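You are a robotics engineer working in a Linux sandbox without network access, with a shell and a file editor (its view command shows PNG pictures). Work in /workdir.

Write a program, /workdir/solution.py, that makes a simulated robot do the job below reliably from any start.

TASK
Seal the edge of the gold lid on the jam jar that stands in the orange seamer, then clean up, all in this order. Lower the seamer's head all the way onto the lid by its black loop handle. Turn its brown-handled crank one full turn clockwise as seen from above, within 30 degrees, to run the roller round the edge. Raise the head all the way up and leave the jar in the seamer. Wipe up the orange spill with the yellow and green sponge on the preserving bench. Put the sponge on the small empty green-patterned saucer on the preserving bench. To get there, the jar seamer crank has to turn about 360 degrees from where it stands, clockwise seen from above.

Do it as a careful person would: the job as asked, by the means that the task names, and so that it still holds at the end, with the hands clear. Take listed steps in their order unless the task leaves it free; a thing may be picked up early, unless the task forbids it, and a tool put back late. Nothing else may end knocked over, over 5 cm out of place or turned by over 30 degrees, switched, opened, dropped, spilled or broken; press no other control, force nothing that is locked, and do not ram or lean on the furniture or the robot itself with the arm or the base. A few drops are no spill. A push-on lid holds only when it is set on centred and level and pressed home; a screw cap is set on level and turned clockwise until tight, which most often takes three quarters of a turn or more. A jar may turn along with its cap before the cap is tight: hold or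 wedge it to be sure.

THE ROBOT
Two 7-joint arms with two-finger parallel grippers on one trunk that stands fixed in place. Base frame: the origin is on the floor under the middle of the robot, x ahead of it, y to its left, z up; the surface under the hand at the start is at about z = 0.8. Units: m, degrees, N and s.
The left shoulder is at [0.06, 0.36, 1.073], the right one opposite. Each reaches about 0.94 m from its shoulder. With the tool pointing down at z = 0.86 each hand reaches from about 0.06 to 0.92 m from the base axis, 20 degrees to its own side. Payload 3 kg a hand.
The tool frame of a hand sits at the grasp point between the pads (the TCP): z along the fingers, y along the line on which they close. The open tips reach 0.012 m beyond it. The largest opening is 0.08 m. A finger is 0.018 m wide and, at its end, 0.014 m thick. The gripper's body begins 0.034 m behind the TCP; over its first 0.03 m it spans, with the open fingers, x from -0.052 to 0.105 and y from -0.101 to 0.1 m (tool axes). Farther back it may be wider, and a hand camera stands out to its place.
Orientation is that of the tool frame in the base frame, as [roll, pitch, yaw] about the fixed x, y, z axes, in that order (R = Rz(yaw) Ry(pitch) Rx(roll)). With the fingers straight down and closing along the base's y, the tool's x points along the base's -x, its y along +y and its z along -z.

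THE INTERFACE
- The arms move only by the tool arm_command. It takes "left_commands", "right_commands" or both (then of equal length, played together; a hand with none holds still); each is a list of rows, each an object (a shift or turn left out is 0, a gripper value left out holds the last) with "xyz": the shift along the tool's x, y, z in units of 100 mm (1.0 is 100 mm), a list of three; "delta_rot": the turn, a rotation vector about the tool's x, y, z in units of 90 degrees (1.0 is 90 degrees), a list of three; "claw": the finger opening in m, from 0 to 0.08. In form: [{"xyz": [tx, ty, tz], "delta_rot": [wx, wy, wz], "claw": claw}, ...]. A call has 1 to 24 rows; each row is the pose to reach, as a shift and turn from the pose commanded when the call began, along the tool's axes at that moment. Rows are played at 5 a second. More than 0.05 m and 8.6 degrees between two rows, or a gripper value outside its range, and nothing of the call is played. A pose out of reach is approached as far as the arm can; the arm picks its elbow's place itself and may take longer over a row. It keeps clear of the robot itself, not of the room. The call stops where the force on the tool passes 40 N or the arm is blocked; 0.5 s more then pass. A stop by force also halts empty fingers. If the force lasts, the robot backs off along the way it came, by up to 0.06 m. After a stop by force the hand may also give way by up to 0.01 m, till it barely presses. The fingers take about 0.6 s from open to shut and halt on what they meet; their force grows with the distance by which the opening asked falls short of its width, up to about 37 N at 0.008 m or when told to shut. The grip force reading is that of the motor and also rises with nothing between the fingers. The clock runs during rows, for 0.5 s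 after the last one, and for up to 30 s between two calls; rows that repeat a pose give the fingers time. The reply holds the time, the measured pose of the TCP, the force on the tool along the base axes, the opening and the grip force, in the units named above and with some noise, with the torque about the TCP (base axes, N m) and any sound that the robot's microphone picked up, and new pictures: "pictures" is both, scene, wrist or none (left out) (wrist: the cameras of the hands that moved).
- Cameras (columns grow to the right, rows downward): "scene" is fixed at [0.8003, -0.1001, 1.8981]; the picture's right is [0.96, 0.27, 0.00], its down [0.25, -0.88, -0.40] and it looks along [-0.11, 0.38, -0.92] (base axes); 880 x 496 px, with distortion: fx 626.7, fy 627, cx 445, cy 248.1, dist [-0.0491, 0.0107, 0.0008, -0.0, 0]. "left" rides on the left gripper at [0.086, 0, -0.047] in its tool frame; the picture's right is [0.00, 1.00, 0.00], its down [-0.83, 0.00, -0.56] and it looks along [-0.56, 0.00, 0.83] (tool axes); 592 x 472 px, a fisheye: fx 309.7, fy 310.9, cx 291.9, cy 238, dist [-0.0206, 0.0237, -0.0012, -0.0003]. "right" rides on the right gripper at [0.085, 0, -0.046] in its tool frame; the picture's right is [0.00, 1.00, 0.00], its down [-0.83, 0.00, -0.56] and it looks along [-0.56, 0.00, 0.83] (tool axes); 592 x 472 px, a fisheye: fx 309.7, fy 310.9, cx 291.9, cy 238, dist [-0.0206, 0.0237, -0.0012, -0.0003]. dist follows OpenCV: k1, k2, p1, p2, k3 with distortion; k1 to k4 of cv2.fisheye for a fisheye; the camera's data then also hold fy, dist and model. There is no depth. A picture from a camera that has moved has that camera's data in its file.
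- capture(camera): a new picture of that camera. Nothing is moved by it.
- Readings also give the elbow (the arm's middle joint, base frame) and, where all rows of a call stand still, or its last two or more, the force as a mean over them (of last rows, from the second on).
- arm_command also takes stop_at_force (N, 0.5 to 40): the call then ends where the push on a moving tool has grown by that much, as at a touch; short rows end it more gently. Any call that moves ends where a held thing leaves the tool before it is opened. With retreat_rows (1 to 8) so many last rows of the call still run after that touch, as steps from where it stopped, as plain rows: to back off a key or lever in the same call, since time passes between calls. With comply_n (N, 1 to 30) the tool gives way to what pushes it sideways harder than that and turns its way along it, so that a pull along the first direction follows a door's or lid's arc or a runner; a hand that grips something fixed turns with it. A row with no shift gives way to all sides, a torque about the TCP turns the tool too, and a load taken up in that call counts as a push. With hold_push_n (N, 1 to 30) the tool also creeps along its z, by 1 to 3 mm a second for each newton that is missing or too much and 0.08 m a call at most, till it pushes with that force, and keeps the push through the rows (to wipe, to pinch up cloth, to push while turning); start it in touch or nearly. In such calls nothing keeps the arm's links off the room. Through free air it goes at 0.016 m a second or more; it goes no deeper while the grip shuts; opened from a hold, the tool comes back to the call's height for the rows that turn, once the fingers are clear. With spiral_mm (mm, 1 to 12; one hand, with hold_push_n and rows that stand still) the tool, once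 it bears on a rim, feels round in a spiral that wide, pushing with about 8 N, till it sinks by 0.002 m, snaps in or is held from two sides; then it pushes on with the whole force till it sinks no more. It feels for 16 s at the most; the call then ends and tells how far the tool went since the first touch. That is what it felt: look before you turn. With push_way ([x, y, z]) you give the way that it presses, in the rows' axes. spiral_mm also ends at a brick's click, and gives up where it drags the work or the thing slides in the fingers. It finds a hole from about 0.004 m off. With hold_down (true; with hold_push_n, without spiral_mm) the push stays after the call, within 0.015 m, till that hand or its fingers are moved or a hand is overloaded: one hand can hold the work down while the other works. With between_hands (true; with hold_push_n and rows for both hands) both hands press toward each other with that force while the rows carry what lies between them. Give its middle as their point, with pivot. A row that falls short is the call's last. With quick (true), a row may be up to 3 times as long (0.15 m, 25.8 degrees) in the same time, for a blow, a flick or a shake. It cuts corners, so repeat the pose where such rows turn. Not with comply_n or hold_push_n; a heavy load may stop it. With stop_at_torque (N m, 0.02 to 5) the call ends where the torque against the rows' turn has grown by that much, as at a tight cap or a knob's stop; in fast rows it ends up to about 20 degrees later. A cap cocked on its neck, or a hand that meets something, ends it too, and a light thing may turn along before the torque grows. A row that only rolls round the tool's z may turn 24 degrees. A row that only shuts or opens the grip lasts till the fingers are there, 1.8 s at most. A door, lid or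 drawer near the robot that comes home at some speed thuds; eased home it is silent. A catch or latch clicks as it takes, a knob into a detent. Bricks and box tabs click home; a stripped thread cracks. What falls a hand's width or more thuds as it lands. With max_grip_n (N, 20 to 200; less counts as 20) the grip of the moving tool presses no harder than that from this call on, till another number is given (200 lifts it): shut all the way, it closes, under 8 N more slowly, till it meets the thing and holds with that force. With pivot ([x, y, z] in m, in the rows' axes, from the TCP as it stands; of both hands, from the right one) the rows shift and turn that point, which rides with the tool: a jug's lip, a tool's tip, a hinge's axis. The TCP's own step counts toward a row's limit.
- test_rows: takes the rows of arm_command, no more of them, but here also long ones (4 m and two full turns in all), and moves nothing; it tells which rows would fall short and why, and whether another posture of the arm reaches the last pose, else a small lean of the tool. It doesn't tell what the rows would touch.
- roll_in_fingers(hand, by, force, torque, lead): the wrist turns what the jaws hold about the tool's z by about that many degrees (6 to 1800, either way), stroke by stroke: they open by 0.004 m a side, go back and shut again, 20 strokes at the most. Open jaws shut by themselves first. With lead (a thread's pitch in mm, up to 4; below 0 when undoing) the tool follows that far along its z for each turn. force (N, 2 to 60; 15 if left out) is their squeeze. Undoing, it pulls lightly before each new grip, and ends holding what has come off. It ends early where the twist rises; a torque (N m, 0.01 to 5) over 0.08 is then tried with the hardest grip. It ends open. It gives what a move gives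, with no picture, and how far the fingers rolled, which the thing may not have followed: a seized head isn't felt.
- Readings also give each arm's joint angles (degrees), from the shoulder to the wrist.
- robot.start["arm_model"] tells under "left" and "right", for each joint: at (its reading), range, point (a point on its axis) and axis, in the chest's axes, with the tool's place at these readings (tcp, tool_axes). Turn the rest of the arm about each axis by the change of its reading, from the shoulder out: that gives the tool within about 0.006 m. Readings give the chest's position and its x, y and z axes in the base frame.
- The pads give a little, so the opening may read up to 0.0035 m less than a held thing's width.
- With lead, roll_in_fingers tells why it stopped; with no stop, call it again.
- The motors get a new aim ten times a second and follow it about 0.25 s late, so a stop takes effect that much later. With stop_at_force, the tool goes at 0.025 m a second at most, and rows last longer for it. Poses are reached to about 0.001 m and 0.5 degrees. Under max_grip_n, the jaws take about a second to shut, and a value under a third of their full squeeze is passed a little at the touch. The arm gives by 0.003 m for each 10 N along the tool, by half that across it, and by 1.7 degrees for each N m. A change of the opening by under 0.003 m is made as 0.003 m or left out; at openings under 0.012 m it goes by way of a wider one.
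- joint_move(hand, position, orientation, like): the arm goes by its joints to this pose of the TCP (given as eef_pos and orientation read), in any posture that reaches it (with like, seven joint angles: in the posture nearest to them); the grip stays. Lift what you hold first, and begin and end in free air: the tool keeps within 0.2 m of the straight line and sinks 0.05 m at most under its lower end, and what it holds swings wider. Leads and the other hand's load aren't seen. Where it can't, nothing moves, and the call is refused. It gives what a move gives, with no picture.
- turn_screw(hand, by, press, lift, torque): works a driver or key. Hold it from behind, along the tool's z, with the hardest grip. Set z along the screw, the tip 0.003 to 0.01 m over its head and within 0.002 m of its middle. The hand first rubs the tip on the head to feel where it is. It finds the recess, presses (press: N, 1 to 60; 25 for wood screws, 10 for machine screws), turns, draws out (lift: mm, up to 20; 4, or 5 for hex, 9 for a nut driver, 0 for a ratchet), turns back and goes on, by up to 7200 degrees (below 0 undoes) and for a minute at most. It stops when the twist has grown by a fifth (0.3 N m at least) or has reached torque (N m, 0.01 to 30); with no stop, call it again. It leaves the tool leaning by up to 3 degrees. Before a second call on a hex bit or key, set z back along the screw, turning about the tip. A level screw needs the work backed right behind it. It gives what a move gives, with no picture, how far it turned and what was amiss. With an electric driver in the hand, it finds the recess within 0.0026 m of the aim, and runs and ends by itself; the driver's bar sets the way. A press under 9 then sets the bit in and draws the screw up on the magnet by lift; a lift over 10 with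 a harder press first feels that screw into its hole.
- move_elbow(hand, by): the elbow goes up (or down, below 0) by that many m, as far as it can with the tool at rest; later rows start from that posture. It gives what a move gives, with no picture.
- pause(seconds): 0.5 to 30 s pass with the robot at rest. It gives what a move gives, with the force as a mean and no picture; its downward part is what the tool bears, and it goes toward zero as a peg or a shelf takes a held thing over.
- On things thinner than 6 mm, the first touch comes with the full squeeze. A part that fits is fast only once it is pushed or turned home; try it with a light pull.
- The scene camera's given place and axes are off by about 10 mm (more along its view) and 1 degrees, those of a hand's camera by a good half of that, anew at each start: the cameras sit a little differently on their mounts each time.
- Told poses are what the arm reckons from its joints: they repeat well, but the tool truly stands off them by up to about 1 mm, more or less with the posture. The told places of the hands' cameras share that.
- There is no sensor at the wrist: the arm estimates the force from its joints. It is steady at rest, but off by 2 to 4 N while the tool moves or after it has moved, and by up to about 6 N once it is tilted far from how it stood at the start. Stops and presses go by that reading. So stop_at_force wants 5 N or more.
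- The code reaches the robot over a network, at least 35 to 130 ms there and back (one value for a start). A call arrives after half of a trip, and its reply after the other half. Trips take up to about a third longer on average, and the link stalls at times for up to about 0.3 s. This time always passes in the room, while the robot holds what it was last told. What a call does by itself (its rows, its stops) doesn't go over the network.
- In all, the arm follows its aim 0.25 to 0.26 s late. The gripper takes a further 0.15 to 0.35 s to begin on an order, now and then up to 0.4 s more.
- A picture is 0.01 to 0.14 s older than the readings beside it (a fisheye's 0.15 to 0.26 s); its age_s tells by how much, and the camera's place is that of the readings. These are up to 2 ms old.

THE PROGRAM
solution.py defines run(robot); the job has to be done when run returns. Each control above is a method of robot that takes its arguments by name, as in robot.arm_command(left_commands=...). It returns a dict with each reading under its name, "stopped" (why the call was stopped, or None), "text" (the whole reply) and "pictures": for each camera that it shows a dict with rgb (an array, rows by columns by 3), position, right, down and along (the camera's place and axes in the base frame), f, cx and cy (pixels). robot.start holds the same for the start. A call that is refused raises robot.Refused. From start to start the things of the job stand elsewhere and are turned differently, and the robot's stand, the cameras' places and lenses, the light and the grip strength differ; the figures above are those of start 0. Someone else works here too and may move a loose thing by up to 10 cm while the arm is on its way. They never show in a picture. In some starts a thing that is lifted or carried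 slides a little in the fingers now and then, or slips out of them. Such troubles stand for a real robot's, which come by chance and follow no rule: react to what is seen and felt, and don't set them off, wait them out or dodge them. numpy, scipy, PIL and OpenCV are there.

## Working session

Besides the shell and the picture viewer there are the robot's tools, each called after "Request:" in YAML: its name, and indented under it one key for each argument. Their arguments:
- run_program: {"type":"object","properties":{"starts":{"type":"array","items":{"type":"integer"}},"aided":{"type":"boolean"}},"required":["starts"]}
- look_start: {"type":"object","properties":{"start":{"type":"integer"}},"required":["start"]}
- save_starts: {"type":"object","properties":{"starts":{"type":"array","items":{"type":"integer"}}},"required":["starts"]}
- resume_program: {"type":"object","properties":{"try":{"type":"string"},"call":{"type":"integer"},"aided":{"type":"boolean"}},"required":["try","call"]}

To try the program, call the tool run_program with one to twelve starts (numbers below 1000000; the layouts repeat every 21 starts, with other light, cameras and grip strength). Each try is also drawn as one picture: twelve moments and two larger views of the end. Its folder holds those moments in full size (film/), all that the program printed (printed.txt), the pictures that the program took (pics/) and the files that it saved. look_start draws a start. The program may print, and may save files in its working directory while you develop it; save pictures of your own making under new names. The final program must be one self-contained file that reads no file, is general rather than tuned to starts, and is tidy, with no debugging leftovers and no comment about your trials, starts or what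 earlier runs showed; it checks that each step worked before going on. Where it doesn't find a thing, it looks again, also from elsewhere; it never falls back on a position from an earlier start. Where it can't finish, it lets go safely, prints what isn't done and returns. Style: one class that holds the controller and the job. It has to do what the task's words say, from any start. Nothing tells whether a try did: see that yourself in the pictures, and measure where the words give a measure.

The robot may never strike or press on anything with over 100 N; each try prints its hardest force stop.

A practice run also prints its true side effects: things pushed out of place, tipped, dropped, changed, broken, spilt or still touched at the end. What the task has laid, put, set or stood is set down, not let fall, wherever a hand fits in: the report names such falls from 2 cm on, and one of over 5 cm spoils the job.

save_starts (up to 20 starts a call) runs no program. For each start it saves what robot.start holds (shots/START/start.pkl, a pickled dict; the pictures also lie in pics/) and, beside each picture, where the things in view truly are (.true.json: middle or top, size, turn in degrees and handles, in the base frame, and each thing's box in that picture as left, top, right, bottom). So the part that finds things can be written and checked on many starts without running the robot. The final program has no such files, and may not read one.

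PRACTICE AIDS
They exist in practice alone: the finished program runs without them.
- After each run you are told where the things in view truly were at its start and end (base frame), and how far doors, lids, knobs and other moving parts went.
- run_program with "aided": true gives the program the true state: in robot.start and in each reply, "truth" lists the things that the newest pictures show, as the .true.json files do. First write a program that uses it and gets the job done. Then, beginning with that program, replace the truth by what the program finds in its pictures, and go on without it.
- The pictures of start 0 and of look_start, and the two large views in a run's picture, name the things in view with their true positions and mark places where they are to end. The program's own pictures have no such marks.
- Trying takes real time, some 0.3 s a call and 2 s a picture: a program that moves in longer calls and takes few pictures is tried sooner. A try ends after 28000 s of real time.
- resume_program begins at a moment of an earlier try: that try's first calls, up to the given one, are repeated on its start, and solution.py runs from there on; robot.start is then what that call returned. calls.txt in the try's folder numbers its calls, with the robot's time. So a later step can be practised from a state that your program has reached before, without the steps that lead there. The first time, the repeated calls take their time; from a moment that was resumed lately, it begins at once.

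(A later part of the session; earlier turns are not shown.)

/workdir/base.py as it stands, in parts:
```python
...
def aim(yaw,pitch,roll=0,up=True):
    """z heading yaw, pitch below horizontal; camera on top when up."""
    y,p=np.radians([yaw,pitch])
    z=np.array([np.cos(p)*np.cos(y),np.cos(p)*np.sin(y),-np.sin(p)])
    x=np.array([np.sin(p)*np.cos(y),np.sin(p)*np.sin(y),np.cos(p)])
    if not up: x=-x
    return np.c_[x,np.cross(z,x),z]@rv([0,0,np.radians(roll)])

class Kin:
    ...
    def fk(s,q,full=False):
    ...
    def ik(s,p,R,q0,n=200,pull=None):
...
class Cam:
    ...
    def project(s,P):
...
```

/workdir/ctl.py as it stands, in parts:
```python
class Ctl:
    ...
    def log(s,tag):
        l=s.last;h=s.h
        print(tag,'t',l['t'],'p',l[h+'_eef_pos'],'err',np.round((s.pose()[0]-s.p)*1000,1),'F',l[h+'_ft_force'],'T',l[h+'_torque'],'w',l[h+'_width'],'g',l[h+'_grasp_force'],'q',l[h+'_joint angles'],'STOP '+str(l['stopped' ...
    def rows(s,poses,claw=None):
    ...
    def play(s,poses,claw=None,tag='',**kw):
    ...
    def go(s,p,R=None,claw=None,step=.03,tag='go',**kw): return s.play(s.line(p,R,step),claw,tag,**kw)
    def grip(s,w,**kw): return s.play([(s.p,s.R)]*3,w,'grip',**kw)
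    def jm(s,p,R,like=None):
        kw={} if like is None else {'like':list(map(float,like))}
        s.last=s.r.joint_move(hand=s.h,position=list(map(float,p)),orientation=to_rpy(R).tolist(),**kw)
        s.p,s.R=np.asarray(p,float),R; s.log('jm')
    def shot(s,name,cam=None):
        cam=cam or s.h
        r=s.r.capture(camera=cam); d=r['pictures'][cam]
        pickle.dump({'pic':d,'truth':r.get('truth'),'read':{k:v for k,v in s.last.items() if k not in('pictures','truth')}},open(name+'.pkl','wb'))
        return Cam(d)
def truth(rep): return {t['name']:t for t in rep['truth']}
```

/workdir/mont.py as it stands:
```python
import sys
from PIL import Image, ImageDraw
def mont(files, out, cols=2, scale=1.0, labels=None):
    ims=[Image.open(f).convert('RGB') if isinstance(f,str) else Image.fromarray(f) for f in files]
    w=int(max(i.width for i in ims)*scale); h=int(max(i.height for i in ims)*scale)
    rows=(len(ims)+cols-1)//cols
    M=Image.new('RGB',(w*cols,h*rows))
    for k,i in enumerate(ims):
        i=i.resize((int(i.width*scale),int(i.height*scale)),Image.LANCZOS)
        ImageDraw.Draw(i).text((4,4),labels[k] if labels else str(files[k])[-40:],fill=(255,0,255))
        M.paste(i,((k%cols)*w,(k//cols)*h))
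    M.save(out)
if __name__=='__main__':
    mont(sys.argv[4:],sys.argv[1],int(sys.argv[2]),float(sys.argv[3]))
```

View /workdir/v/a.png

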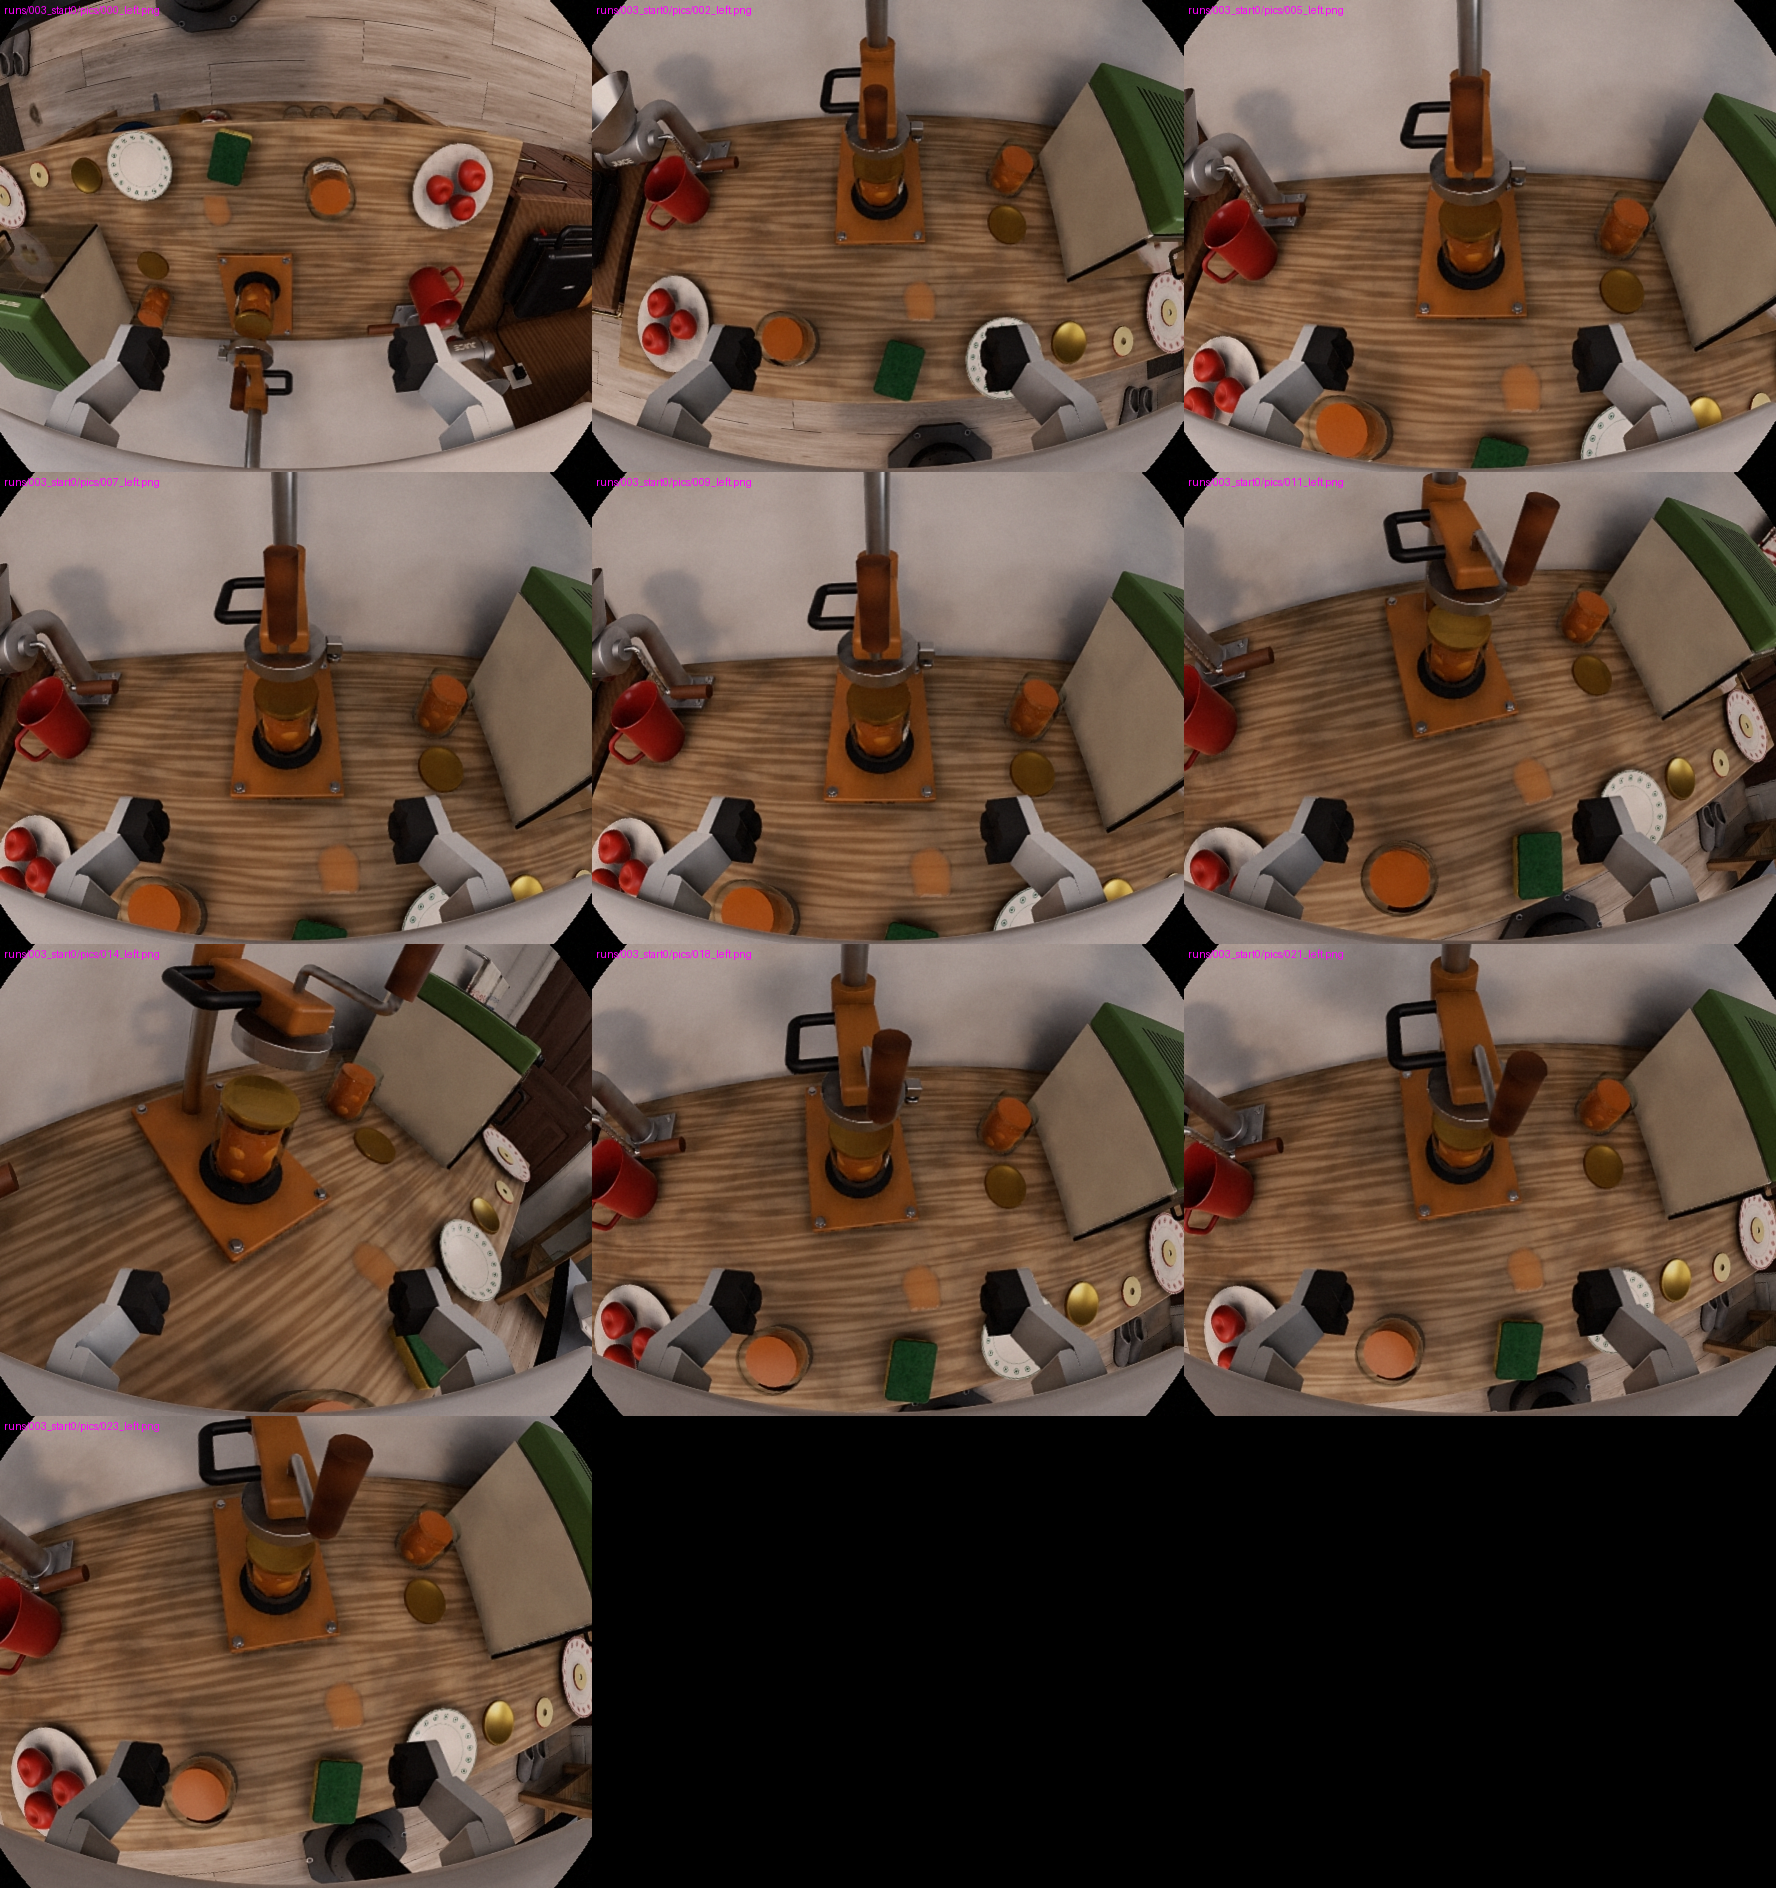

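```bash
cd /workdir; cat > ov.py <<'EOF'
from base import *
import sys,json
from PIL import Image
def circle(c,r,n=40):
    a=np.linspace(0,2*np.pi,n); return np.array(c)+np.c_[r*np.cos(a),r*np.sin(a),0*a]
def poly(pts,n=12):
    pts=np.array(pts,float); return np.concatenate([np.linspace(a,b,n) for a,b in zip(pts[:-1],pts[1:])])
def rect(x0,x1,y0,y1,z): return poly([[x0,y0,z],[x1,y0,z],[x1,y1,z],[x0,y1,z],[x0,y0,z]])
def draw(cam,curves,box,S=3,gain=1.5):
    im=np.clip(cam.rgb.astype(float)*gain,0,255).astype(np.uint8)
    im=cv2.resize(im[box[1]:box[3],box[0]:box[2]],None,fx=S,fy=S,interpolation=cv2.INTER_CUBIC)
    for c in curves:
        uv=(cam.project(c)-box[:2]+.5)*S-.5
        cv2.polylines(im,[np.round(uv*16).astype(np.int32)],False,(0,255,255),1,cv2.LINE_AA,4)
    return im
def load(f): return Cam(pickle.load(open(f,'rb'))['pic'])
def loadj(f):
    d=json.load(open(f[:-4]+'.json')); d['rgb']=np.array(Image.open(f).convert('RGB')); return Cam(d)
def side(ims,out):
    H=max(i.shape[0] for i in ims); Image.fromarray(np.hstack([np.pad(i,((0,H-i.shape[0]),(0,0),(0,0))) for i in ims])).save(out)
if __name__=='__main__':
    P=np.array([.86,.24,0])
    cur=[rect(-.1,.16,-.08,.08,.812),circle([-.085,0,1.099],.011),circle([-.085,0,1.159],.011),circle([0,0,.934],.043),
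      rect(-.03,.11,-.022,.022,1.052),poly([[.02,.022,1.037],[.02,.075,1.037],[.1,.075,1.037],[.1,.022,1.037]]),
      poly([[0,0,1.052],[0,0,1.08],[-.085,0,1.08],[-.085,0,1.1]]),poly([[.13,0,.812],[.13,0,1.25]]),circle([0,0,1.0],.05)]
    cur=[c+P for c in cur]
    r='runs/003_start0/'
    side([draw(load(r+'f.pkl'),cur,np.array([120,0,460,330]),2.4),draw(load(r+'e.pkl'),cur,np.array([180,0,400,280]),2.8),draw(load(r+'a.pkl'),cur,np.array([210,0,350,260]),3)],'v/a.png')
EOF
python3 ov.py
```

```text
(no output)
```

View /workdir/v/a.png

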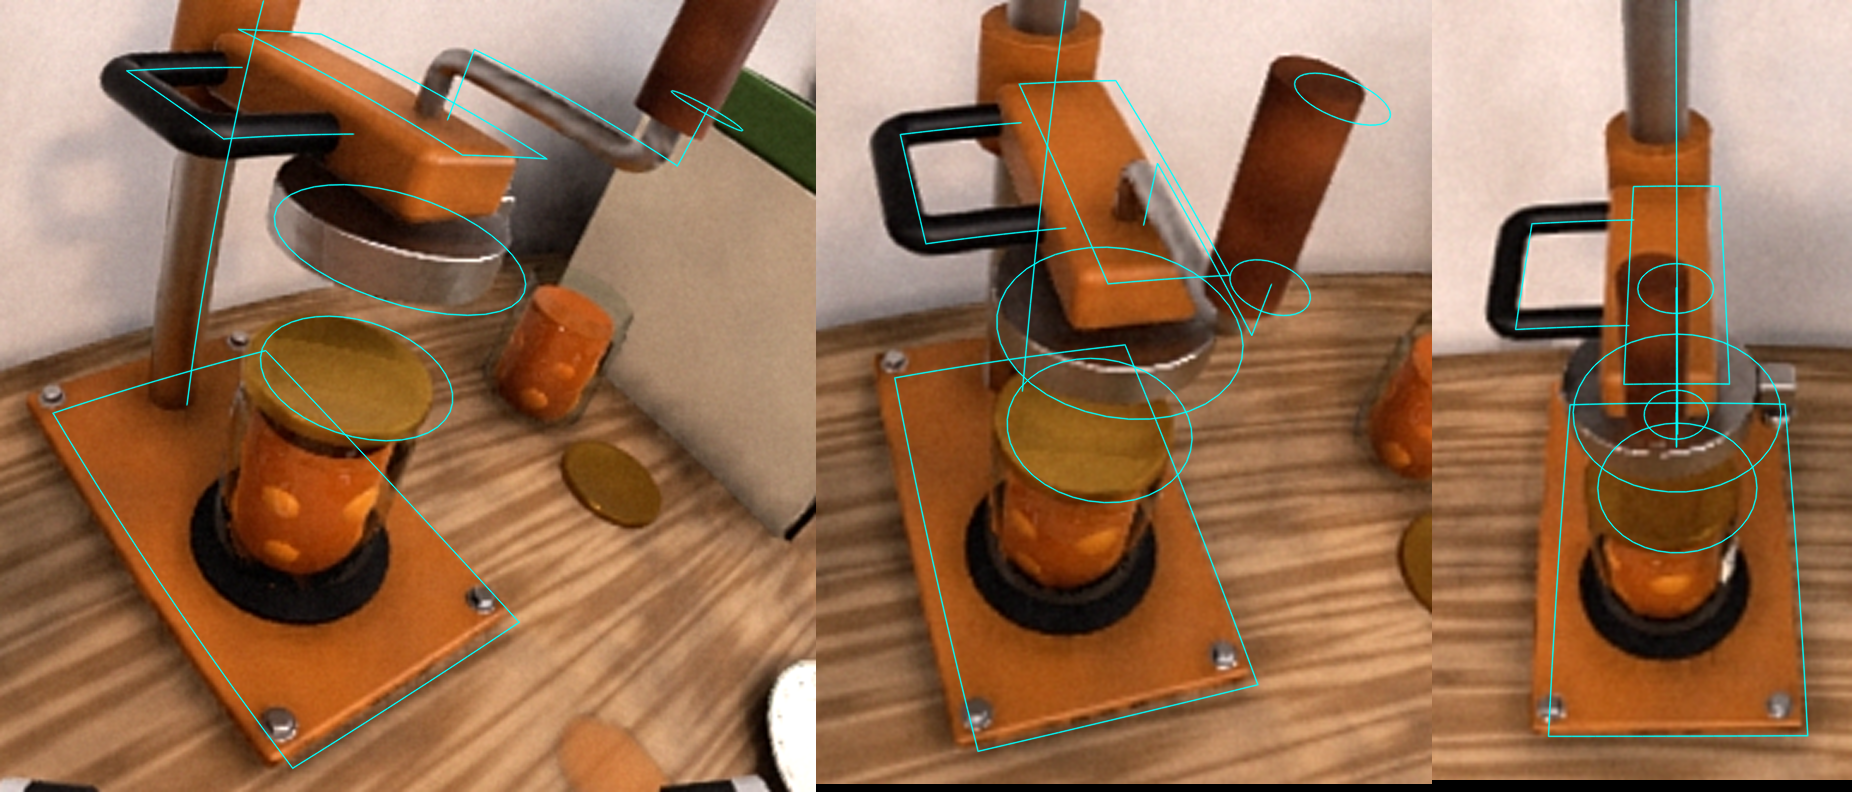

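```bash
cd /workdir; cat > k2.py <<'EOF'
from base import *
np.set_printoptions(precision=2,suppress=True,linewidth=170)
d=pickle.load(open('shots/2/start.pkl','rb'))
K=Kin(d,'left')
def margin(q): return np.degrees(np.minimum(q-K.lim[:,0],K.lim[:,1]-q)).min()
rng=np.random.default_rng(0)
for piv in [(0.86,0.24),(0.91,0.29),(0.86,.34)]:
  for yaw in [-20,-35,-50]:
    R=aim(yaw,0,-90); 
    if R[1,0]<0: R=aim(yaw,0,90)
    p=np.array([piv[0]+.03,piv[1]+.072,1.03])
    sols=[]
    for k in range(25):
        q0=np.radians([0,40,0,80,0,10,-90])+rng.normal(size=7)*[.5,.2,.6,.2,1,.3,1]
        q,e,a=K.ik(p,R,np.clip(q0,*K.lim.T),80)
        if e<.001 and a<.3: sols.append((margin(q),np.degrees(q),K.fk(q,True)[3]))
    sols.sort(key=lambda s:-s[0])
    print(piv,yaw,len(sols),R[:,0])
    for s in sols[:3]: print('   ',round(s[0]),s[1],'elbow',s[2][3],'wrist',s[2][4])
print('crank')
for piv in [(0.86,0.24),(0.91,0.29),(0.86,.34)]:
  for pitch in [28,34]:
    q=np.radians([5,30,0,100,0,0,-178]);out=[]
    for a in range(0,360,45):
        th=np.radians(180-a)
        q,e,_=K.ik(np.array([piv[0]+.085*np.cos(th),piv[1]+.085*np.sin(th),1.07]),aim(-5,pitch),q,pull=np.radians([5,30,0,100,0,0,-178]))
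        out.append(f'{np.degrees(q[3]):.0f}/{np.degrees(q[5]):.0f}/{e*1000:.0f}')
    print(piv,pitch,out)
EOF
python3 k2.py
```

```text
(0.86, 0.24) -20 9 [0.34 0.94 0.  ]
    17 [-19.25  42.56  26.28  84.59 144.81  33.13 102.17] elbow [0.33 0.41 1.26] wrist [0.69 0.37 1.12]
    6 [ -44.3    92.01   83.86   90.41  -14.23  -26.98 -166.4 ] elbow [0.34 0.52 1.05] wrist [0.67 0.3  1.01]
    2 [ -39.39   78.77   64.15   85.47  -33.44  -31.28 -127.66] elbow [0.35 0.5  1.1 ] wrist [0.68 0.33 0.96]
(0.86, 0.24) -35 2 [0.57 0.82 0.  ]
    0 [ -49.7    92.9    92.45   89.17   25.98   -4.96 -209.  ] elbow [0.33 0.55 1.06] wrist [0.68 0.37 1.07]
    0 [  38.57   58.02  -57.02   89.15  154.03   69.36 -209.  ] elbow [0.33 0.23 1.2 ] wrist [0.68 0.37 1.07]
(0.86, 0.24) -50 13 [0.77 0.64 0.  ]
    11 [ -50.63   88.05   85.37   83.29   16.06   18.04 -194.24] elbow [0.32 0.55 1.08] wrist [0.69 0.42 1.05]
    9 [ -50.84   90.28   86.85   83.55   10.13   17.56 -190.53] elbow [0.32 0.55 1.07] wrist [0.69 0.41 1.05]
    6 [ -50.99   93.08   88.64   83.72    2.53   17.27 -185.7 ] elbow [0.32 0.55 1.05] wrist [0.69 0.41 1.04]
(0.91, 0.29) -20 16 [0.34 0.94 0.  ]
    9 [-23.42  55.38  34.64  66.21 127.32  24.59 110.31] elbow [0.35 0.44 1.2 ] wrist [0.74 0.4  1.11]
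    5 [ -38.66   94.44   80.71   68.07  -46.48  -14.18 -133.32] elbow [0.36 0.49 1.04] wrist [0.72 0.38 0.97]
    5 [ -38.96   94.49   81.57   69.3   -42.08  -14.3  -138.28] elbow [0.36 0.49 1.04] wrist [0.72 0.37 0.97]
(0.91, 0.29) -35 5 [0.57 0.82 0.  ]
    8 [ -44.     90.6    88.15   72.17   15.83    7.09 -195.96] elbow [0.34 0.52 1.07] wrist [0.72 0.41 1.05]
    6 [ -44.14   93.02   89.79   72.59    6.79    6.61 -189.67] elbow [0.34 0.52 1.06] wrist [0.72 0.41 1.04]
    2 [ -44.01   97.48   92.68   72.46  -10.3     6.75 -177.62] elbow [0.34 0.52 1.04] wrist [0.72 0.41 1.03]
(0.91, 0.29) -50 15 [0.77 0.64 0.  ]
    9 [ -41.76   90.4    85.76   60.44    8.09   31.58 -187.44] elbow [0.35 0.51 1.06] wrist [0.74 0.46 1.04]
    8 [ -37.66   76.61   65.5    58.19   42.2    37.17 -201.43] elbow [0.36 0.49 1.11] wrist [0.74 0.47 1.06]
    3 [ -33.42   70.49   52.96   56.82   57.9    42.1  -205.86] elbow [0.36 0.48 1.13] wrist [0.75 0.47 1.07]
(0.86, 0.34) -20 24 [0.34 0.94 0.  ]
    23 [-47.45  59.75  60.54  79.97 120.66  19.42  96.14] elbow [0.31 0.53 1.2 ] wrist [0.69 0.47 1.12]
    11 [ -48.96   84.5    66.93   78.68  -61.77  -22.29 -106.43] elbow [0.33 0.55 1.07] wrist [0.69 0.46 0.95]
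    10 [ -51.96   89.27   75.16   84.6   -47.23  -19.06 -129.  ] elbow [0.32 0.56 1.06] wrist [0.68 0.43 0.96]
(0.86, 0.34) -35 7 [0.57 0.82 0.  ]
    6 [ -57.81   92.55   89.12   88.11    9.13    4.75 -191.69] elbow [0.3  0.58 1.06] wrist [0.67 0.46 1.05]
    2 [ -57.81   97.29   90.52   88.05  -10.46    4.81 -176.83] elbow [0.3  0.58 1.03] wrist [0.67 0.46 1.03]
    1 [ -57.75   98.36   90.89   87.84  -14.73    5.05 -173.63] elbow [0.3  0.58 1.03] wrist [0.67 0.46 1.02]
(0.86, 0.34) -50 16 [0.77 0.64 0.  ]
    11 [ -55.05   81.43   78.3    76.9    26.81   31.22 -198.17] elbow [0.31 0.57 1.1 ] wrist [0.69 0.52 1.06]
    10 [ -56.37   89.21   85.33   77.83    9.77   28.95 -189.12] elbow [0.3  0.58 1.07] wrist [0.69 0.51 1.04]
    8 [ -56.49   90.58   86.49   77.91    6.67   28.77 -187.41] elbow [0.3  0.58 1.06] wrist [0.69 0.51 1.04]
crank
(0.86, 0.24) 28 ['118/-23/0', '115/-21/0', '100/-15/0', '82/-7/0', '70/-2/0', '76/-4/0', '93/-10/0', '109/-18/0']
(0.86, 0.24) 34 ['118/-13/0', '114/-12/0', '99/-6/0', '80/1/0', '68/7/0', '74/5/0', '92/-2/0', '109/-9/0']
(0.91, 0.29) 28 ['109/-19/0', '103/-16/0', '86/-8/0', '62/2/0', '43/10/1', '57/4/0', '81/-7/0', '100/-15/0']
(0.91, 0.29) 34 ['108/-10/0', '102/-7/0', '84/0/0', '60/11/0', '38/20/2', '54/13/1', '80/2/0', '99/-6/0']
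(0.86, 0.34) 28 ['121/-24/0', '114/-21/0', '99/-13/0', '82/-6/0', '73/-3/0', '81/-7/0', '99/-15/0', '115/-21/0']
(0.86, 0.34) 34 ['120/-14/0', '114/-11/0', '98/-5/0', '81/2/0', '72/5/0', '80/1/0', '98/-6/0', '113/-12/0']
```

```bash
cd /workdir; cat > k3.py <<'EOF'
from base import *
np.set_printoptions(precision=2,suppress=True,linewidth=170)
d=pickle.load(open('shots/2/start.pkl','rb'))
K=Kin(d,'left')
def margin(q): return np.degrees(np.minimum(q-K.lim[:,0],K.lim[:,1]-q)).min()
for yaw,pitch in [(-15,25),(-15,35),(-25,15),(-25,25),(-25,35),(-35,25),(-35,35)]:
  R=aim(yaw,pitch,-90)
  print(yaw,pitch,R[:,0])
  for piv in [(0.86,0.24),(0.91,0.29),(0.86,.34)]:
    best=None
    for sw in [0,-15,-30]:
      q=np.radians([sw,45,-sw*1.5,80,10,10,-110]);out=[]
      for z in [1.077,.971]:
        q,e,a=K.ik(np.array([piv[0]+.026,piv[1]+.072,z]),R,q,100)
        J=K.fk(q,True)[2]*np.r_[1,1,1,.3,.3,.3][:,None]
        out.append((margin(q)-e*1e4,np.linalg.svd(J)[1][-1],np.degrees(q).round()))
      m=min(o[0] for o in out)
      if best is None or m>best[0]: best=(m,out)
    print('   ',piv,[(round(o[0]),round(o[1],3),o[2]) for o in best[1]])
EOF
python3 k3.py | sed 's/np.float64//g; s/array//g'
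```

```text
-15 25 [0.26 0.97 0.  ]
    (0.86, 0.24) [(21, (0.076), ([ -25.,   43.,   36.,   93.,    3.,  -12., -119.])), (12, (0.087), ([ -25.,   55.,   37.,   91.,   -1.,  -21., -122.]))]
    (0.91, 0.29) [(30, (0.076), ([ -24.,   51.,   37.,   76.,   13.,   -3., -133.])), (23, (0.08), ([ -26.,   64.,   43.,   75.,    9.,  -10., -140.]))]
    (0.86, 0.34) [(25, (0.089), ([ -41.,   48.,   50.,   92.,    6.,   -8., -134.])), (18, (0.097), ([ -41.,   61.,   51.,   91.,    1.,  -15., -140.]))]
-15 35 [0.26 0.97 0.  ]
    (0.86, 0.24) [(35, (0.07), ([ -13.,   37.,   22.,   90.,   16.,    2., -123.])), (25, (0.075), ([ -16.,   48.,   28.,   90.,   16.,   -8., -129.]))]
    (0.91, 0.29) [(43, (0.084), ([ -14.,   46.,   21.,   73.,   15.,   10., -125.])), (35, (0.08), ([ -16.,   56.,   25.,   73.,   16.,    2., -132.]))]
    (0.86, 0.34) [(39, (0.078), ([ -28.,   39.,   32.,   89.,   19.,    6., -134.])), (29, (0.081), ([ -31.,   50.,   37.,   89.,   18.,   -4., -142.]))]
-25 15 [0.42 0.91 0.  ]
    (0.86, 0.24) [(19, (0.105), ([ -43.,   61.,   65.,   93.,   -4.,  -14., -142.])), (14, (0.101), ([ -42.,   76.,   65.,   91.,  -11.,  -19., -148.]))]
    (0.91, 0.29) [(30, (0.101), ([ -39.,   68.,   66.,   77.,    1.,   -3., -152.])), (17, (0.101), ([ -40.,   82.,   70.,   75.,   -4.,   -7., -160.]))]
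    (0.86, 0.34) [(27, (0.118), ([ -54.,   66.,   72.,   92.,   -1.,   -6., -153.])), (19, (0.114), ([ -53.,   80.,   72.,   91.,   -7.,   -9., -160.]))]
-25 25 [0.42 0.91 0.  ]
    (0.86, 0.24) [(28, (0.092), ([ -36.,   49.,   54.,   92.,   11.,   -5., -143.])), (21, (0.1), ([ -37.,   63.,   56.,   91.,    6.,  -12., -149.]))]
    (0.91, 0.29) [(39, (0.088), ([ -31.,   56.,   49.,   74.,   13.,    6., -147.])), (31, (0.091), ([ -33.,   68.,   53.,   74.,   11.,   -1., -156.]))]
    (0.86, 0.34) [(35, (0.101), ([ -47.,   52.,   59.,   90.,   13.,    2., -152.])), (29, (0.107), ([ -47.,   65.,   61.,   90.,   10.,   -4., -160.]))]
-25 35 [0.42 0.91 0.  ]
    (0.86, 0.24) [(41, (0.083), ([ -25.,   40.,   37.,   88.,   18.,    8., -138.])), (32, (0.086), ([ -27.,   51.,   40.,   89.,   17.,   -1., -145.]))]
    (0.91, 0.29) [(50, (0.086), ([ -22.,   49.,   32.,   70.,   16.,   18., -138.])), (40, (0.087), ([ -23.,   59.,   36.,   71.,   17.,    9., -146.]))]
    (0.86, 0.34) [(47, (0.091), ([ -36.,   42.,   42.,   86.,   20.,   14., -147.])), (38, (0.092), ([ -37.,   53.,   45.,   87.,   20.,    5., -155.]))]
-35 25 [0.57 0.82 0.  ]
    (0.86, 0.24) [(39, (0.104), ([ -42.,   54.,   61.,   89.,   13.,    6., -155.])), (33, (0.11), ([ -42.,   66.,   62.,   89.,   10.,   -0., -163.]))]
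    (0.91, 0.29) [(40, (0.088), ([ -35.,   59.,   54.,   70.,   14.,   17., -157.])), (29, (0.092), ([ -35.,   70.,   57.,   70.,   14.,   12., -166.]))]
    (0.86, 0.34) [(43, (0.106), ([ -50.,   56.,   63.,   86.,   15.,   15., -162.])), (32, (0.111), ([ -50.,   67.,   63.,   86.,   14.,    9., -170.]))]
-35 35 [0.57 0.82 0.  ]
    (0.86, 0.24) [(49, (0.095), ([ -32.,   44.,   45.,   85.,   18.,   16., -149.])), (41, (0.097), ([ -32.,   54.,   47.,   87.,   18.,    8., -157.]))]
    (0.91, 0.29) [(46, (0.079), ([ -26.,   53.,   39.,   65.,   15.,   27., -148.])), (37, (0.084), ([ -27.,   62.,   41.,   67.,   16.,   20., -156.]))]
    (0.86, 0.34) [(53, (0.096), ([ -40.,   46.,   47.,   82.,   19.,   24., -155.])), (43, (0.101), ([ -40.,   56.,   48.,   84.,   19.,   16., -163.]))]
```

```bash
cd /workdir; sed -i "s/'q',l\[h+'_joint angles'\],'STOP/'q',np.round(l[h+'_joint angles']).astype(int).tolist(),[t['now'] for t in l.get('truth',[]) if 'seamer' in t['name']],'STOP/; s/('left_','right_','chest','t:')/('left_','right_','chest','t:','left joints allow')/" ctl.py
cat > e2.py <<'EOF'
def run(robot):
    c=Ctl(robot); T=truth(robot.start)
    P=np.array(T['jar seamer crank']['pivot']); P[2]=0
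    RL=aim(-35,25,-90)
    g=P+[.025,.071,1.037]
    c.jm(g-.12*RL[:,2],RL,[-40,40,55,105,13,0,-150])
    c.grip(.045)
    c.shot('a')
    c.go(g-.04*RL[:,2]); c.shot('b')
    c.go(g,stop_at_force=10); c.shot('c'); c.shot('c_s','scene')
    c.grip(0,max_grip_n=30); c.shot('d')
    for k in range(8):
        if not c.go(c.p-[0,0,.01],stop_at_force=25,step=.005): break
    c.shot('e'); c.shot('e_s','scene')
    c.grip(.045); 
    c.go(c.p-.10*RL[:,2]); c.shot('f')
    RK=aim(-5,31)
    k0=P+[-.085,0,1.068]
    c.go(k0-.06*RK[:,2]+[0,0,.01],RK,claw=.06); c.shot('g')
    c.go(k0,stop_at_force=10); c.shot('h')
    c.grip(0,max_grip_n=25); c.shot('i')
    for a in range(0,360,30):
        th=np.radians(180-a-np.arange(1,7)*5)
        if not c.play([(P+[.085*np.cos(t),.085*np.sin(t),1.068],RK) for t in th],tag='crank%d'%(a+30)): break
        if a%60==30: c.shot('k%d'%(a+30))
    c.shot('j_s','scene')
    c.grip(.06)
    c.go(c.p-.06*RK[:,2]); c.shot('l')
EOF
cat base.py ctl.py e2.py > solution.py
```

```text
(no output)
```

Request:
run_program:
  starts: [2]
  aided: true

```text
start 2: the program ran to its end; ended at 51 s after 44 calls; force stops 3, the hardest at 40 N; side effects: seamer crank is still touched; spare sponge was laid on the spill, not wiped over it; picture: runs/004_start2/film.png
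truly, at the start (base frame, m): jar seamer head middle [0.94, 0.297, 1.027], slid to 0.04 (shut 0.0, open 0.106); jar seamer crank middle [0.847, 0.283, 1.099], turned to 0.0 degrees (shut 0.0, open 360.0); sponge middle [0.569, 0.329, 0.816]; saucer middle [0.623, 0.063, 0.809], turned -173.0 degrees; fruit dryer dial middle [0.721, -0.35, 1.078], turned to 0.0 degrees (shut 0.0, open 180.0)
truly, at the end (base frame, m): jar seamer head middle [0.94, 0.297, 0.963], slid to 0.1041 (shut 0.0, open 0.106); jar seamer crank middle [0.853, 0.262, 1.035], turned to -19.6 degrees (shut 0.0, open 360.0); sponge middle [0.569, 0.329, 0.816]; saucer middle [0.623, 0.063, 0.809], turned -173.0 degrees; canning lid middle [0.91, 0.29, 0.93], turned 0.0 degrees; open apricot jam jar middle [0.91, 0.29, 0.873], turned 0.0 degrees; open apricot jam jar middle [0.95, 0.02, 0.853], turned 0.0 degrees; tomato press crank middle [0.91, 0.584, 0.963], turned to -0.0 degrees (shut 0.0, open 360.0); canning lid middle [0.85, 0.03, 0.803], turned 0.0 degrees; cucumbers jar middle [1.015, 0.253, 1.502], turned -105.0 degrees; fruit dryer dial middle [0.721, -0.35, 1.078], turned to 0.0 degrees (shut 0.0, open 180.0); cucumbers jar middle [1.015, 0.375, 1.502], turned -70.0 degrees; open apricot jam jar middle [0.63, 0.44, 0.853], turned -90.0 degrees; salt bag middle [0.992, 0.061, 1.489], turned -91.0 degrees
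truly, parts that move: jar seamer head slides from 0 (shut) to 106 (open) mm: 40 at the start, 40 to 104.2 on the way, 104.1 at the end; jar seamer crank turns from 0 (shut) to 360 (open) degrees: 0 at the start, -27.7 to 0 on the way, -19.6 at the end; fruit dryer dial turns from 0 (shut) to 180 (open) degrees: 0 at the start, 0 to 0 on the way, 0 at the end; tomato press crank turns from 0 (shut) to 360 (open) degrees: -0 at the start, -0 to -0 on the way, -0 at the end
q [-7, 27, 5, 94, -100, -6, -86] [0.1042, -27.2]  ['stops so far: 2, the hardest at 40 N']
crank30 t 35.6 p [0.8362, 0.3334, 1.068] err [-0.2  0.9  0. ] F [-1.9, -4.7, -0.4] T [0.26, -0.11, 0.59] w 0.0 g 2.4 q [-8, 32, 1, 89, -95, -10, -92] [0.1042, -27.2]  ['stops so far: 2, the hardest at 40 N']
crank60 t 37.4 p [0.8675, 0.3648, 1.0683] err [0.  1.2 0.3] F [-2.2, -3.7, 0.7] T [0.39, -0.1, 0.44] w 0.0 g 2.6 q [-24, 38, 21, 88, -72, -4, -126] [0.1042, -27.2]  ['stops so far: 2, the hardest at 40 N']
crank90 t 39.4 p [0.9098, 0.3766, 1.0689] err [-0.2  1.6  0.9] F [-2.0, -2.0, -0.2] T [0.14, -0.09, 0.27] w 0.0 g 2.1 q [-29, 48, 32, 78, -64, 3, -142] [0.1042, -27.2]  ['stops so far: 2, the hardest at 40 N']
crank120 t 41.2 p [0.9519, 0.3664, 1.0687] err [-0.6  2.8  0.7] F [-3.1, -0.4, 1.1] T [0.21, -0.06, 0.24] w 0.0 g 2.1 q [-26, 58, 37, 64, -59, 10, -152] [0.1042, -27.2]  ['stops so far: 2, the hardest at 40 N']
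crank150 t 43.2 p [0.9831, 0.3343, 1.0685] err [-0.5  1.8  0.5] F [-2.6, -2.4, 1.3] T [0.18, -0.1, 0.32] w 0.0 g 2.3 q [-18, 67, 40, 47, -55, 17, -159] [0.1042, -27.2]  ['stops so far: 2, the hardest at 40 N']
crank180 t 45.3 p [0.9953, 0.2914, 1.0689] err [0.3 1.4 0.9] F [-1.5, -1.5, 0.6] T [0.12, 0.0, 0.39] w 0.0 g 2.0 q [-9, 73, 40, 33, -53, 22, -163] [0.1042, -27.2]  ['stops so far: 2, the hardest at 40 N']
crank210 t 47.2 p [0.9841, 0.2497, 1.0686] err [0.5 2.2 0.6] F [1.4, -0.1, 4.7] T [0.11, 0.65, 0.0] w 0.0 g 2.2 q [-9, 68, 36, 41, -56, 21, -154] [0.1042, -27.2]  ['stops so far: 2, the hardest at 40 N']
crank240 t 48.5 p [0.9753, 0.2398, 1.0725] err [22.8 23.4  4.5] F [-1.4, -2.9, 0.6] T [0.25, -0.07, 0.4] w 0.0 g 0.1 q [-10, 65, 35, 47, -57, 20, -151] [0.1042, -27.1] STOP stopped in row 4 (left hand): the force on the tool passed its limit at 40 N (the readings are from after the stop); the commanded pose is now the measured one ['stops so far: 3, the hardest at 40 N', 'stopped in row 4 (left hand): the force on the tool passed its limit at 40 N (the readings are from after the stop); the commanded pose is now the measured one']
grip t 50.1 p [0.9755, 0.2406, 1.0737] err [0.2 0.8 1.2] F [-1.4, -3.1, -0.5] T [0.26, -0.07, 0.41] w 0.0602 g 0.2 q [-10, 65, 35, 47, -57, 20, -151] [0.1042, -27.1]  ['stops so far: 3, the hardest at 40 N']
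go t 51.1 p [0.9329, 0.2485, 1.0977] err [ 8.8  4.2 -5.7] F [29.4, -1.3, -6.5] T [0.25, -0.81, -0.07] w 0.0602 g 0.1 q [-16, 50, 31, 68, -62, 12, -139] [0.1041, -19.7]  ['stops so far: 3, the hardest at 40 N']
```

```bash
cd /workdir; cut -c1-250 runs/004_start2/printed.txt | head -20; R=runs/004_start2/pics; ls $R | grep png | tr '\n' ' '; python3 mont.py v/a.png 4 0.8 $(ls $R/*left.png | sed -n 2,13p)
```

```text
jm t 3.2 p [0.7303, 0.2947, 1.0521] err [-115.6 -128.7  -35.6] F [-3.3, -2.7, -0.1] T [0.21, -0.37, 0.35] w 0.0799 g 0.1 q [-37, 21, 44, 106, 4, 43, -101] [0.0453, -0.9] STOP stopped (left hand): the force on the tool passed its limit at 40 N (the re
grip t 4.8 p [0.7302, 0.2946, 1.0522] err [-115.7 -128.8  -35.5] F [-3.0, -2.7, 0.1] T [0.21, -0.38, 0.33] w 0.0449 g 0.1 q [-37, 21, 44, 106, 4, 43, -101] [0.0454, -1.0]  ['stops so far: 1, the hardest at 40 N']
go t 6.4 p [0.7415, 0.265, 0.987] err [-163.8 -116.8  -66.9] F [-0.1, -1.6, 0.1] T [0.13, -0.03, 0.24] w 0.0449 g 0.1 q [-32, 27, 41, 110, -2, 30, -99] [0.1041, -26.1] STOP stopped in row 3 (left hand): the force on the tool passed its limit at 40 N 
go t 8.1 p [0.7473, 0.2695, 0.988] err [-187.7  -91.5  -49. ] F [-1.3, -2.5, 0.5] T [0.23, -0.04, 0.24] w 0.0449 g 0.1 q [-32, 28, 40, 108, -2, 31, -99] [0.1041, -26.5] STOP stopped in row 1 (left hand): the force on the tool changed by as much as wa
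grip t 9.9 p [0.7471, 0.2691, 0.988] err [-0.2 -0.4  0. ] F [-0.8, -3.3, 0.4] T [0.3, 0.01, 0.3] w 0.0 g 24.0 q [-32, 28, 40, 108, -2, 31, -99] [0.1041, -26.6]  ['stops so far: 2, the hardest at 40 N']
go t 11.3 p [0.7474, 0.2686, 0.9783] err [ 0.1 -0.9  0.3] F [-0.5, -2.3, 1.9] T [0.21, 0.06, 0.21] w 0.0 g 24.0 q [-31, 29, 40, 108, -3, 30, -99] [0.1041, -26.9]  ['stops so far: 2, the hardest at 40 N']
go t 12.5 p [0.7477, 0.2681, 0.9679] err [ 0.4 -1.4 -0.1] F [-1.3, -1.7, 2.7] T [0.22, 0.0, 0.25] w 0.0 g 24.4 q [-31, 30, 39, 108, -3, 29, -99] [0.1041, -27.2]  ['stops so far: 2, the hardest at 40 N']
go t 13.7 p [0.7467, 0.2681, 0.958] err [-0.6 -1.4  0. ] F [-1.0, -2.1, 0.9] T [0.14, -0.07, 0.15] w 0.0 g 24.2 q [-30, 31, 39, 109, -4, 28, -99] [0.1041, -27.2]  ['stops so far: 2, the hardest at 40 N']
go t 15.0 p [0.7469, 0.2684, 0.9477] err [-0.4 -1.1 -0.3] F [0.2, -2.2, 1.7] T [0.21, 0.05, 0.15] w 0.0 g 23.7 q [-30, 32, 38, 109, -4, 27, -99] [0.1041, -27.2]  ['stops so far: 2, the hardest at 40 N']
go t 16.2 p [0.7467, 0.2685, 0.9376] err [-0.6 -1.  -0.4] F [-1.1, -3.0, 1.3] T [0.21, -0.11, 0.3] w 0.0 g 24.4 q [-29, 33, 38, 109, -5, 26, -98] [0.1041, -27.2]  ['stops so far: 2, the hardest at 40 N']
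go t 17.4 p [0.7467, 0.2686, 0.9277] err [-0.6 -0.9 -0.3] F [-2.2, -2.5, 0.6] T [0.15, -0.14, 0.38] w 0.0 g 24.2 q [-29, 34, 37, 109, -5, 24, -98] [0.1041, -27.2]  ['stops so far: 2, the hardest at 40 N']
go t 18.7 p [0.7467, 0.2685, 0.9181] err [-0.6 -1.   0.1] F [-0.2, -1.2, 0.5] T [0.13, -0.04, 0.18] w 0.0 g 24.3 q [-28, 35, 36, 109, -6, 24, -98] [0.1041, -27.2]  ['stops so far: 2, the hardest at 40 N']
go t 19.9 p [0.7469, 0.2685, 0.9082] err [-0.4 -1.   0.2] F [0.2, -1.7, 0.6] T [0.17, 0.16, 0.17] w 0.0 g 24.6 q [-28, 36, 36, 109, -6, 23, -98] [0.1041, -27.2]  ['stops so far: 2, the hardest at 40 N']
grip t 22.0 p [0.7468, 0.2685, 0.9076] err [-0.5 -1.  -0.4] F [0.4, -4.1, -0.7] T [0.29, -0.03, 0.21] w 0.0452 g 0.1 q [-28, 36, 36, 109, -6, 22, -98] [0.1041, -27.2]  ['stops so far: 2, the hardest at 40 N']
go t 23.4 p [0.6727, 0.3209, 0.9498] err [-0.4 -0.6 -0.5] F [-1.0, -3.0, -0.4] T [0.35, -0.09, 0.2] w 0.0452 g 0.0 q [-48, 22, 50, 126, 5, 22, -109] [0.1041, -27.2]  ['stops so far: 2, the hardest at 40 N']
go t 27.6 p [0.7745, 0.2939, 1.1086] err [ 0.7 -0.6 -0.3] F [-1.9, -2.5, -2.2] T [0.07, -0.36, 0.37] w 0.0602 g 0.0 q [-8, 18, 4, 102, -99, -7, -87] [0.1041, -27.2]  ['stops so far: 2, the hardest at 40 N']
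go t 30.7 p [0.812, 0.289, 1.078] err [-13.  -1.  10.] F [-2.5, -4.3, -0.3] T [0.25, -0.16, 0.52] w 0.0602 g 0.1 q [-7, 27, 5, 94, -100, -6, -86] [0.1042, -27.7] STOP stopped in row 3 (left hand): the force on the tool changed by as much as was asked
grip t 33.6 p [0.8125, 0.29, 1.0783] err [0.5 1.  0.3] F [-1.9, -4.0, 0.0] T [0.27, -0.1, 0.51] w 0.0 g 1.9 q [-7, 27, 5, 94, -100, -6, -86] [0.1042, -27.2]  ['stops so far: 2, the hardest at 40 N']
crank30 t 35.6 p [0.8362, 0.3334, 1.068] err [-0.2  0.9  0. ] F [-1.9, -4.7, -0.4] T [0.26, -0.11, 0.59] w 0.0 g 2.4 q [-8, 32, 1, 89, -95, -10, -92] [0.1042, -27.2]  ['stops so far: 2, the hardest at 40 N']
crank60 t 37.4 p [0.8675, 0.3648, 1.0683] err [0.  1.2 0.3] F [-2.2, -3.7, 0.7] T [0.39, -0.1, 0.44] w 0.0 g 2.6 q [-24, 38, 21, 88, -72, -4, -126] [0.1042, -27.2]  ['stops so far: 2, the hardest at 40 N']
000_left.png 000_right.png 000_scene.png 003_left.png 006_left.png 008_left.png 009_scene.png 011_left.png 022_left.png 023_scene.png 026_left.png 029_left.png 031_left.png 034_left.png 037_left.png 041_left.png 045_left.png 048_scene.png 051_left.png 
```

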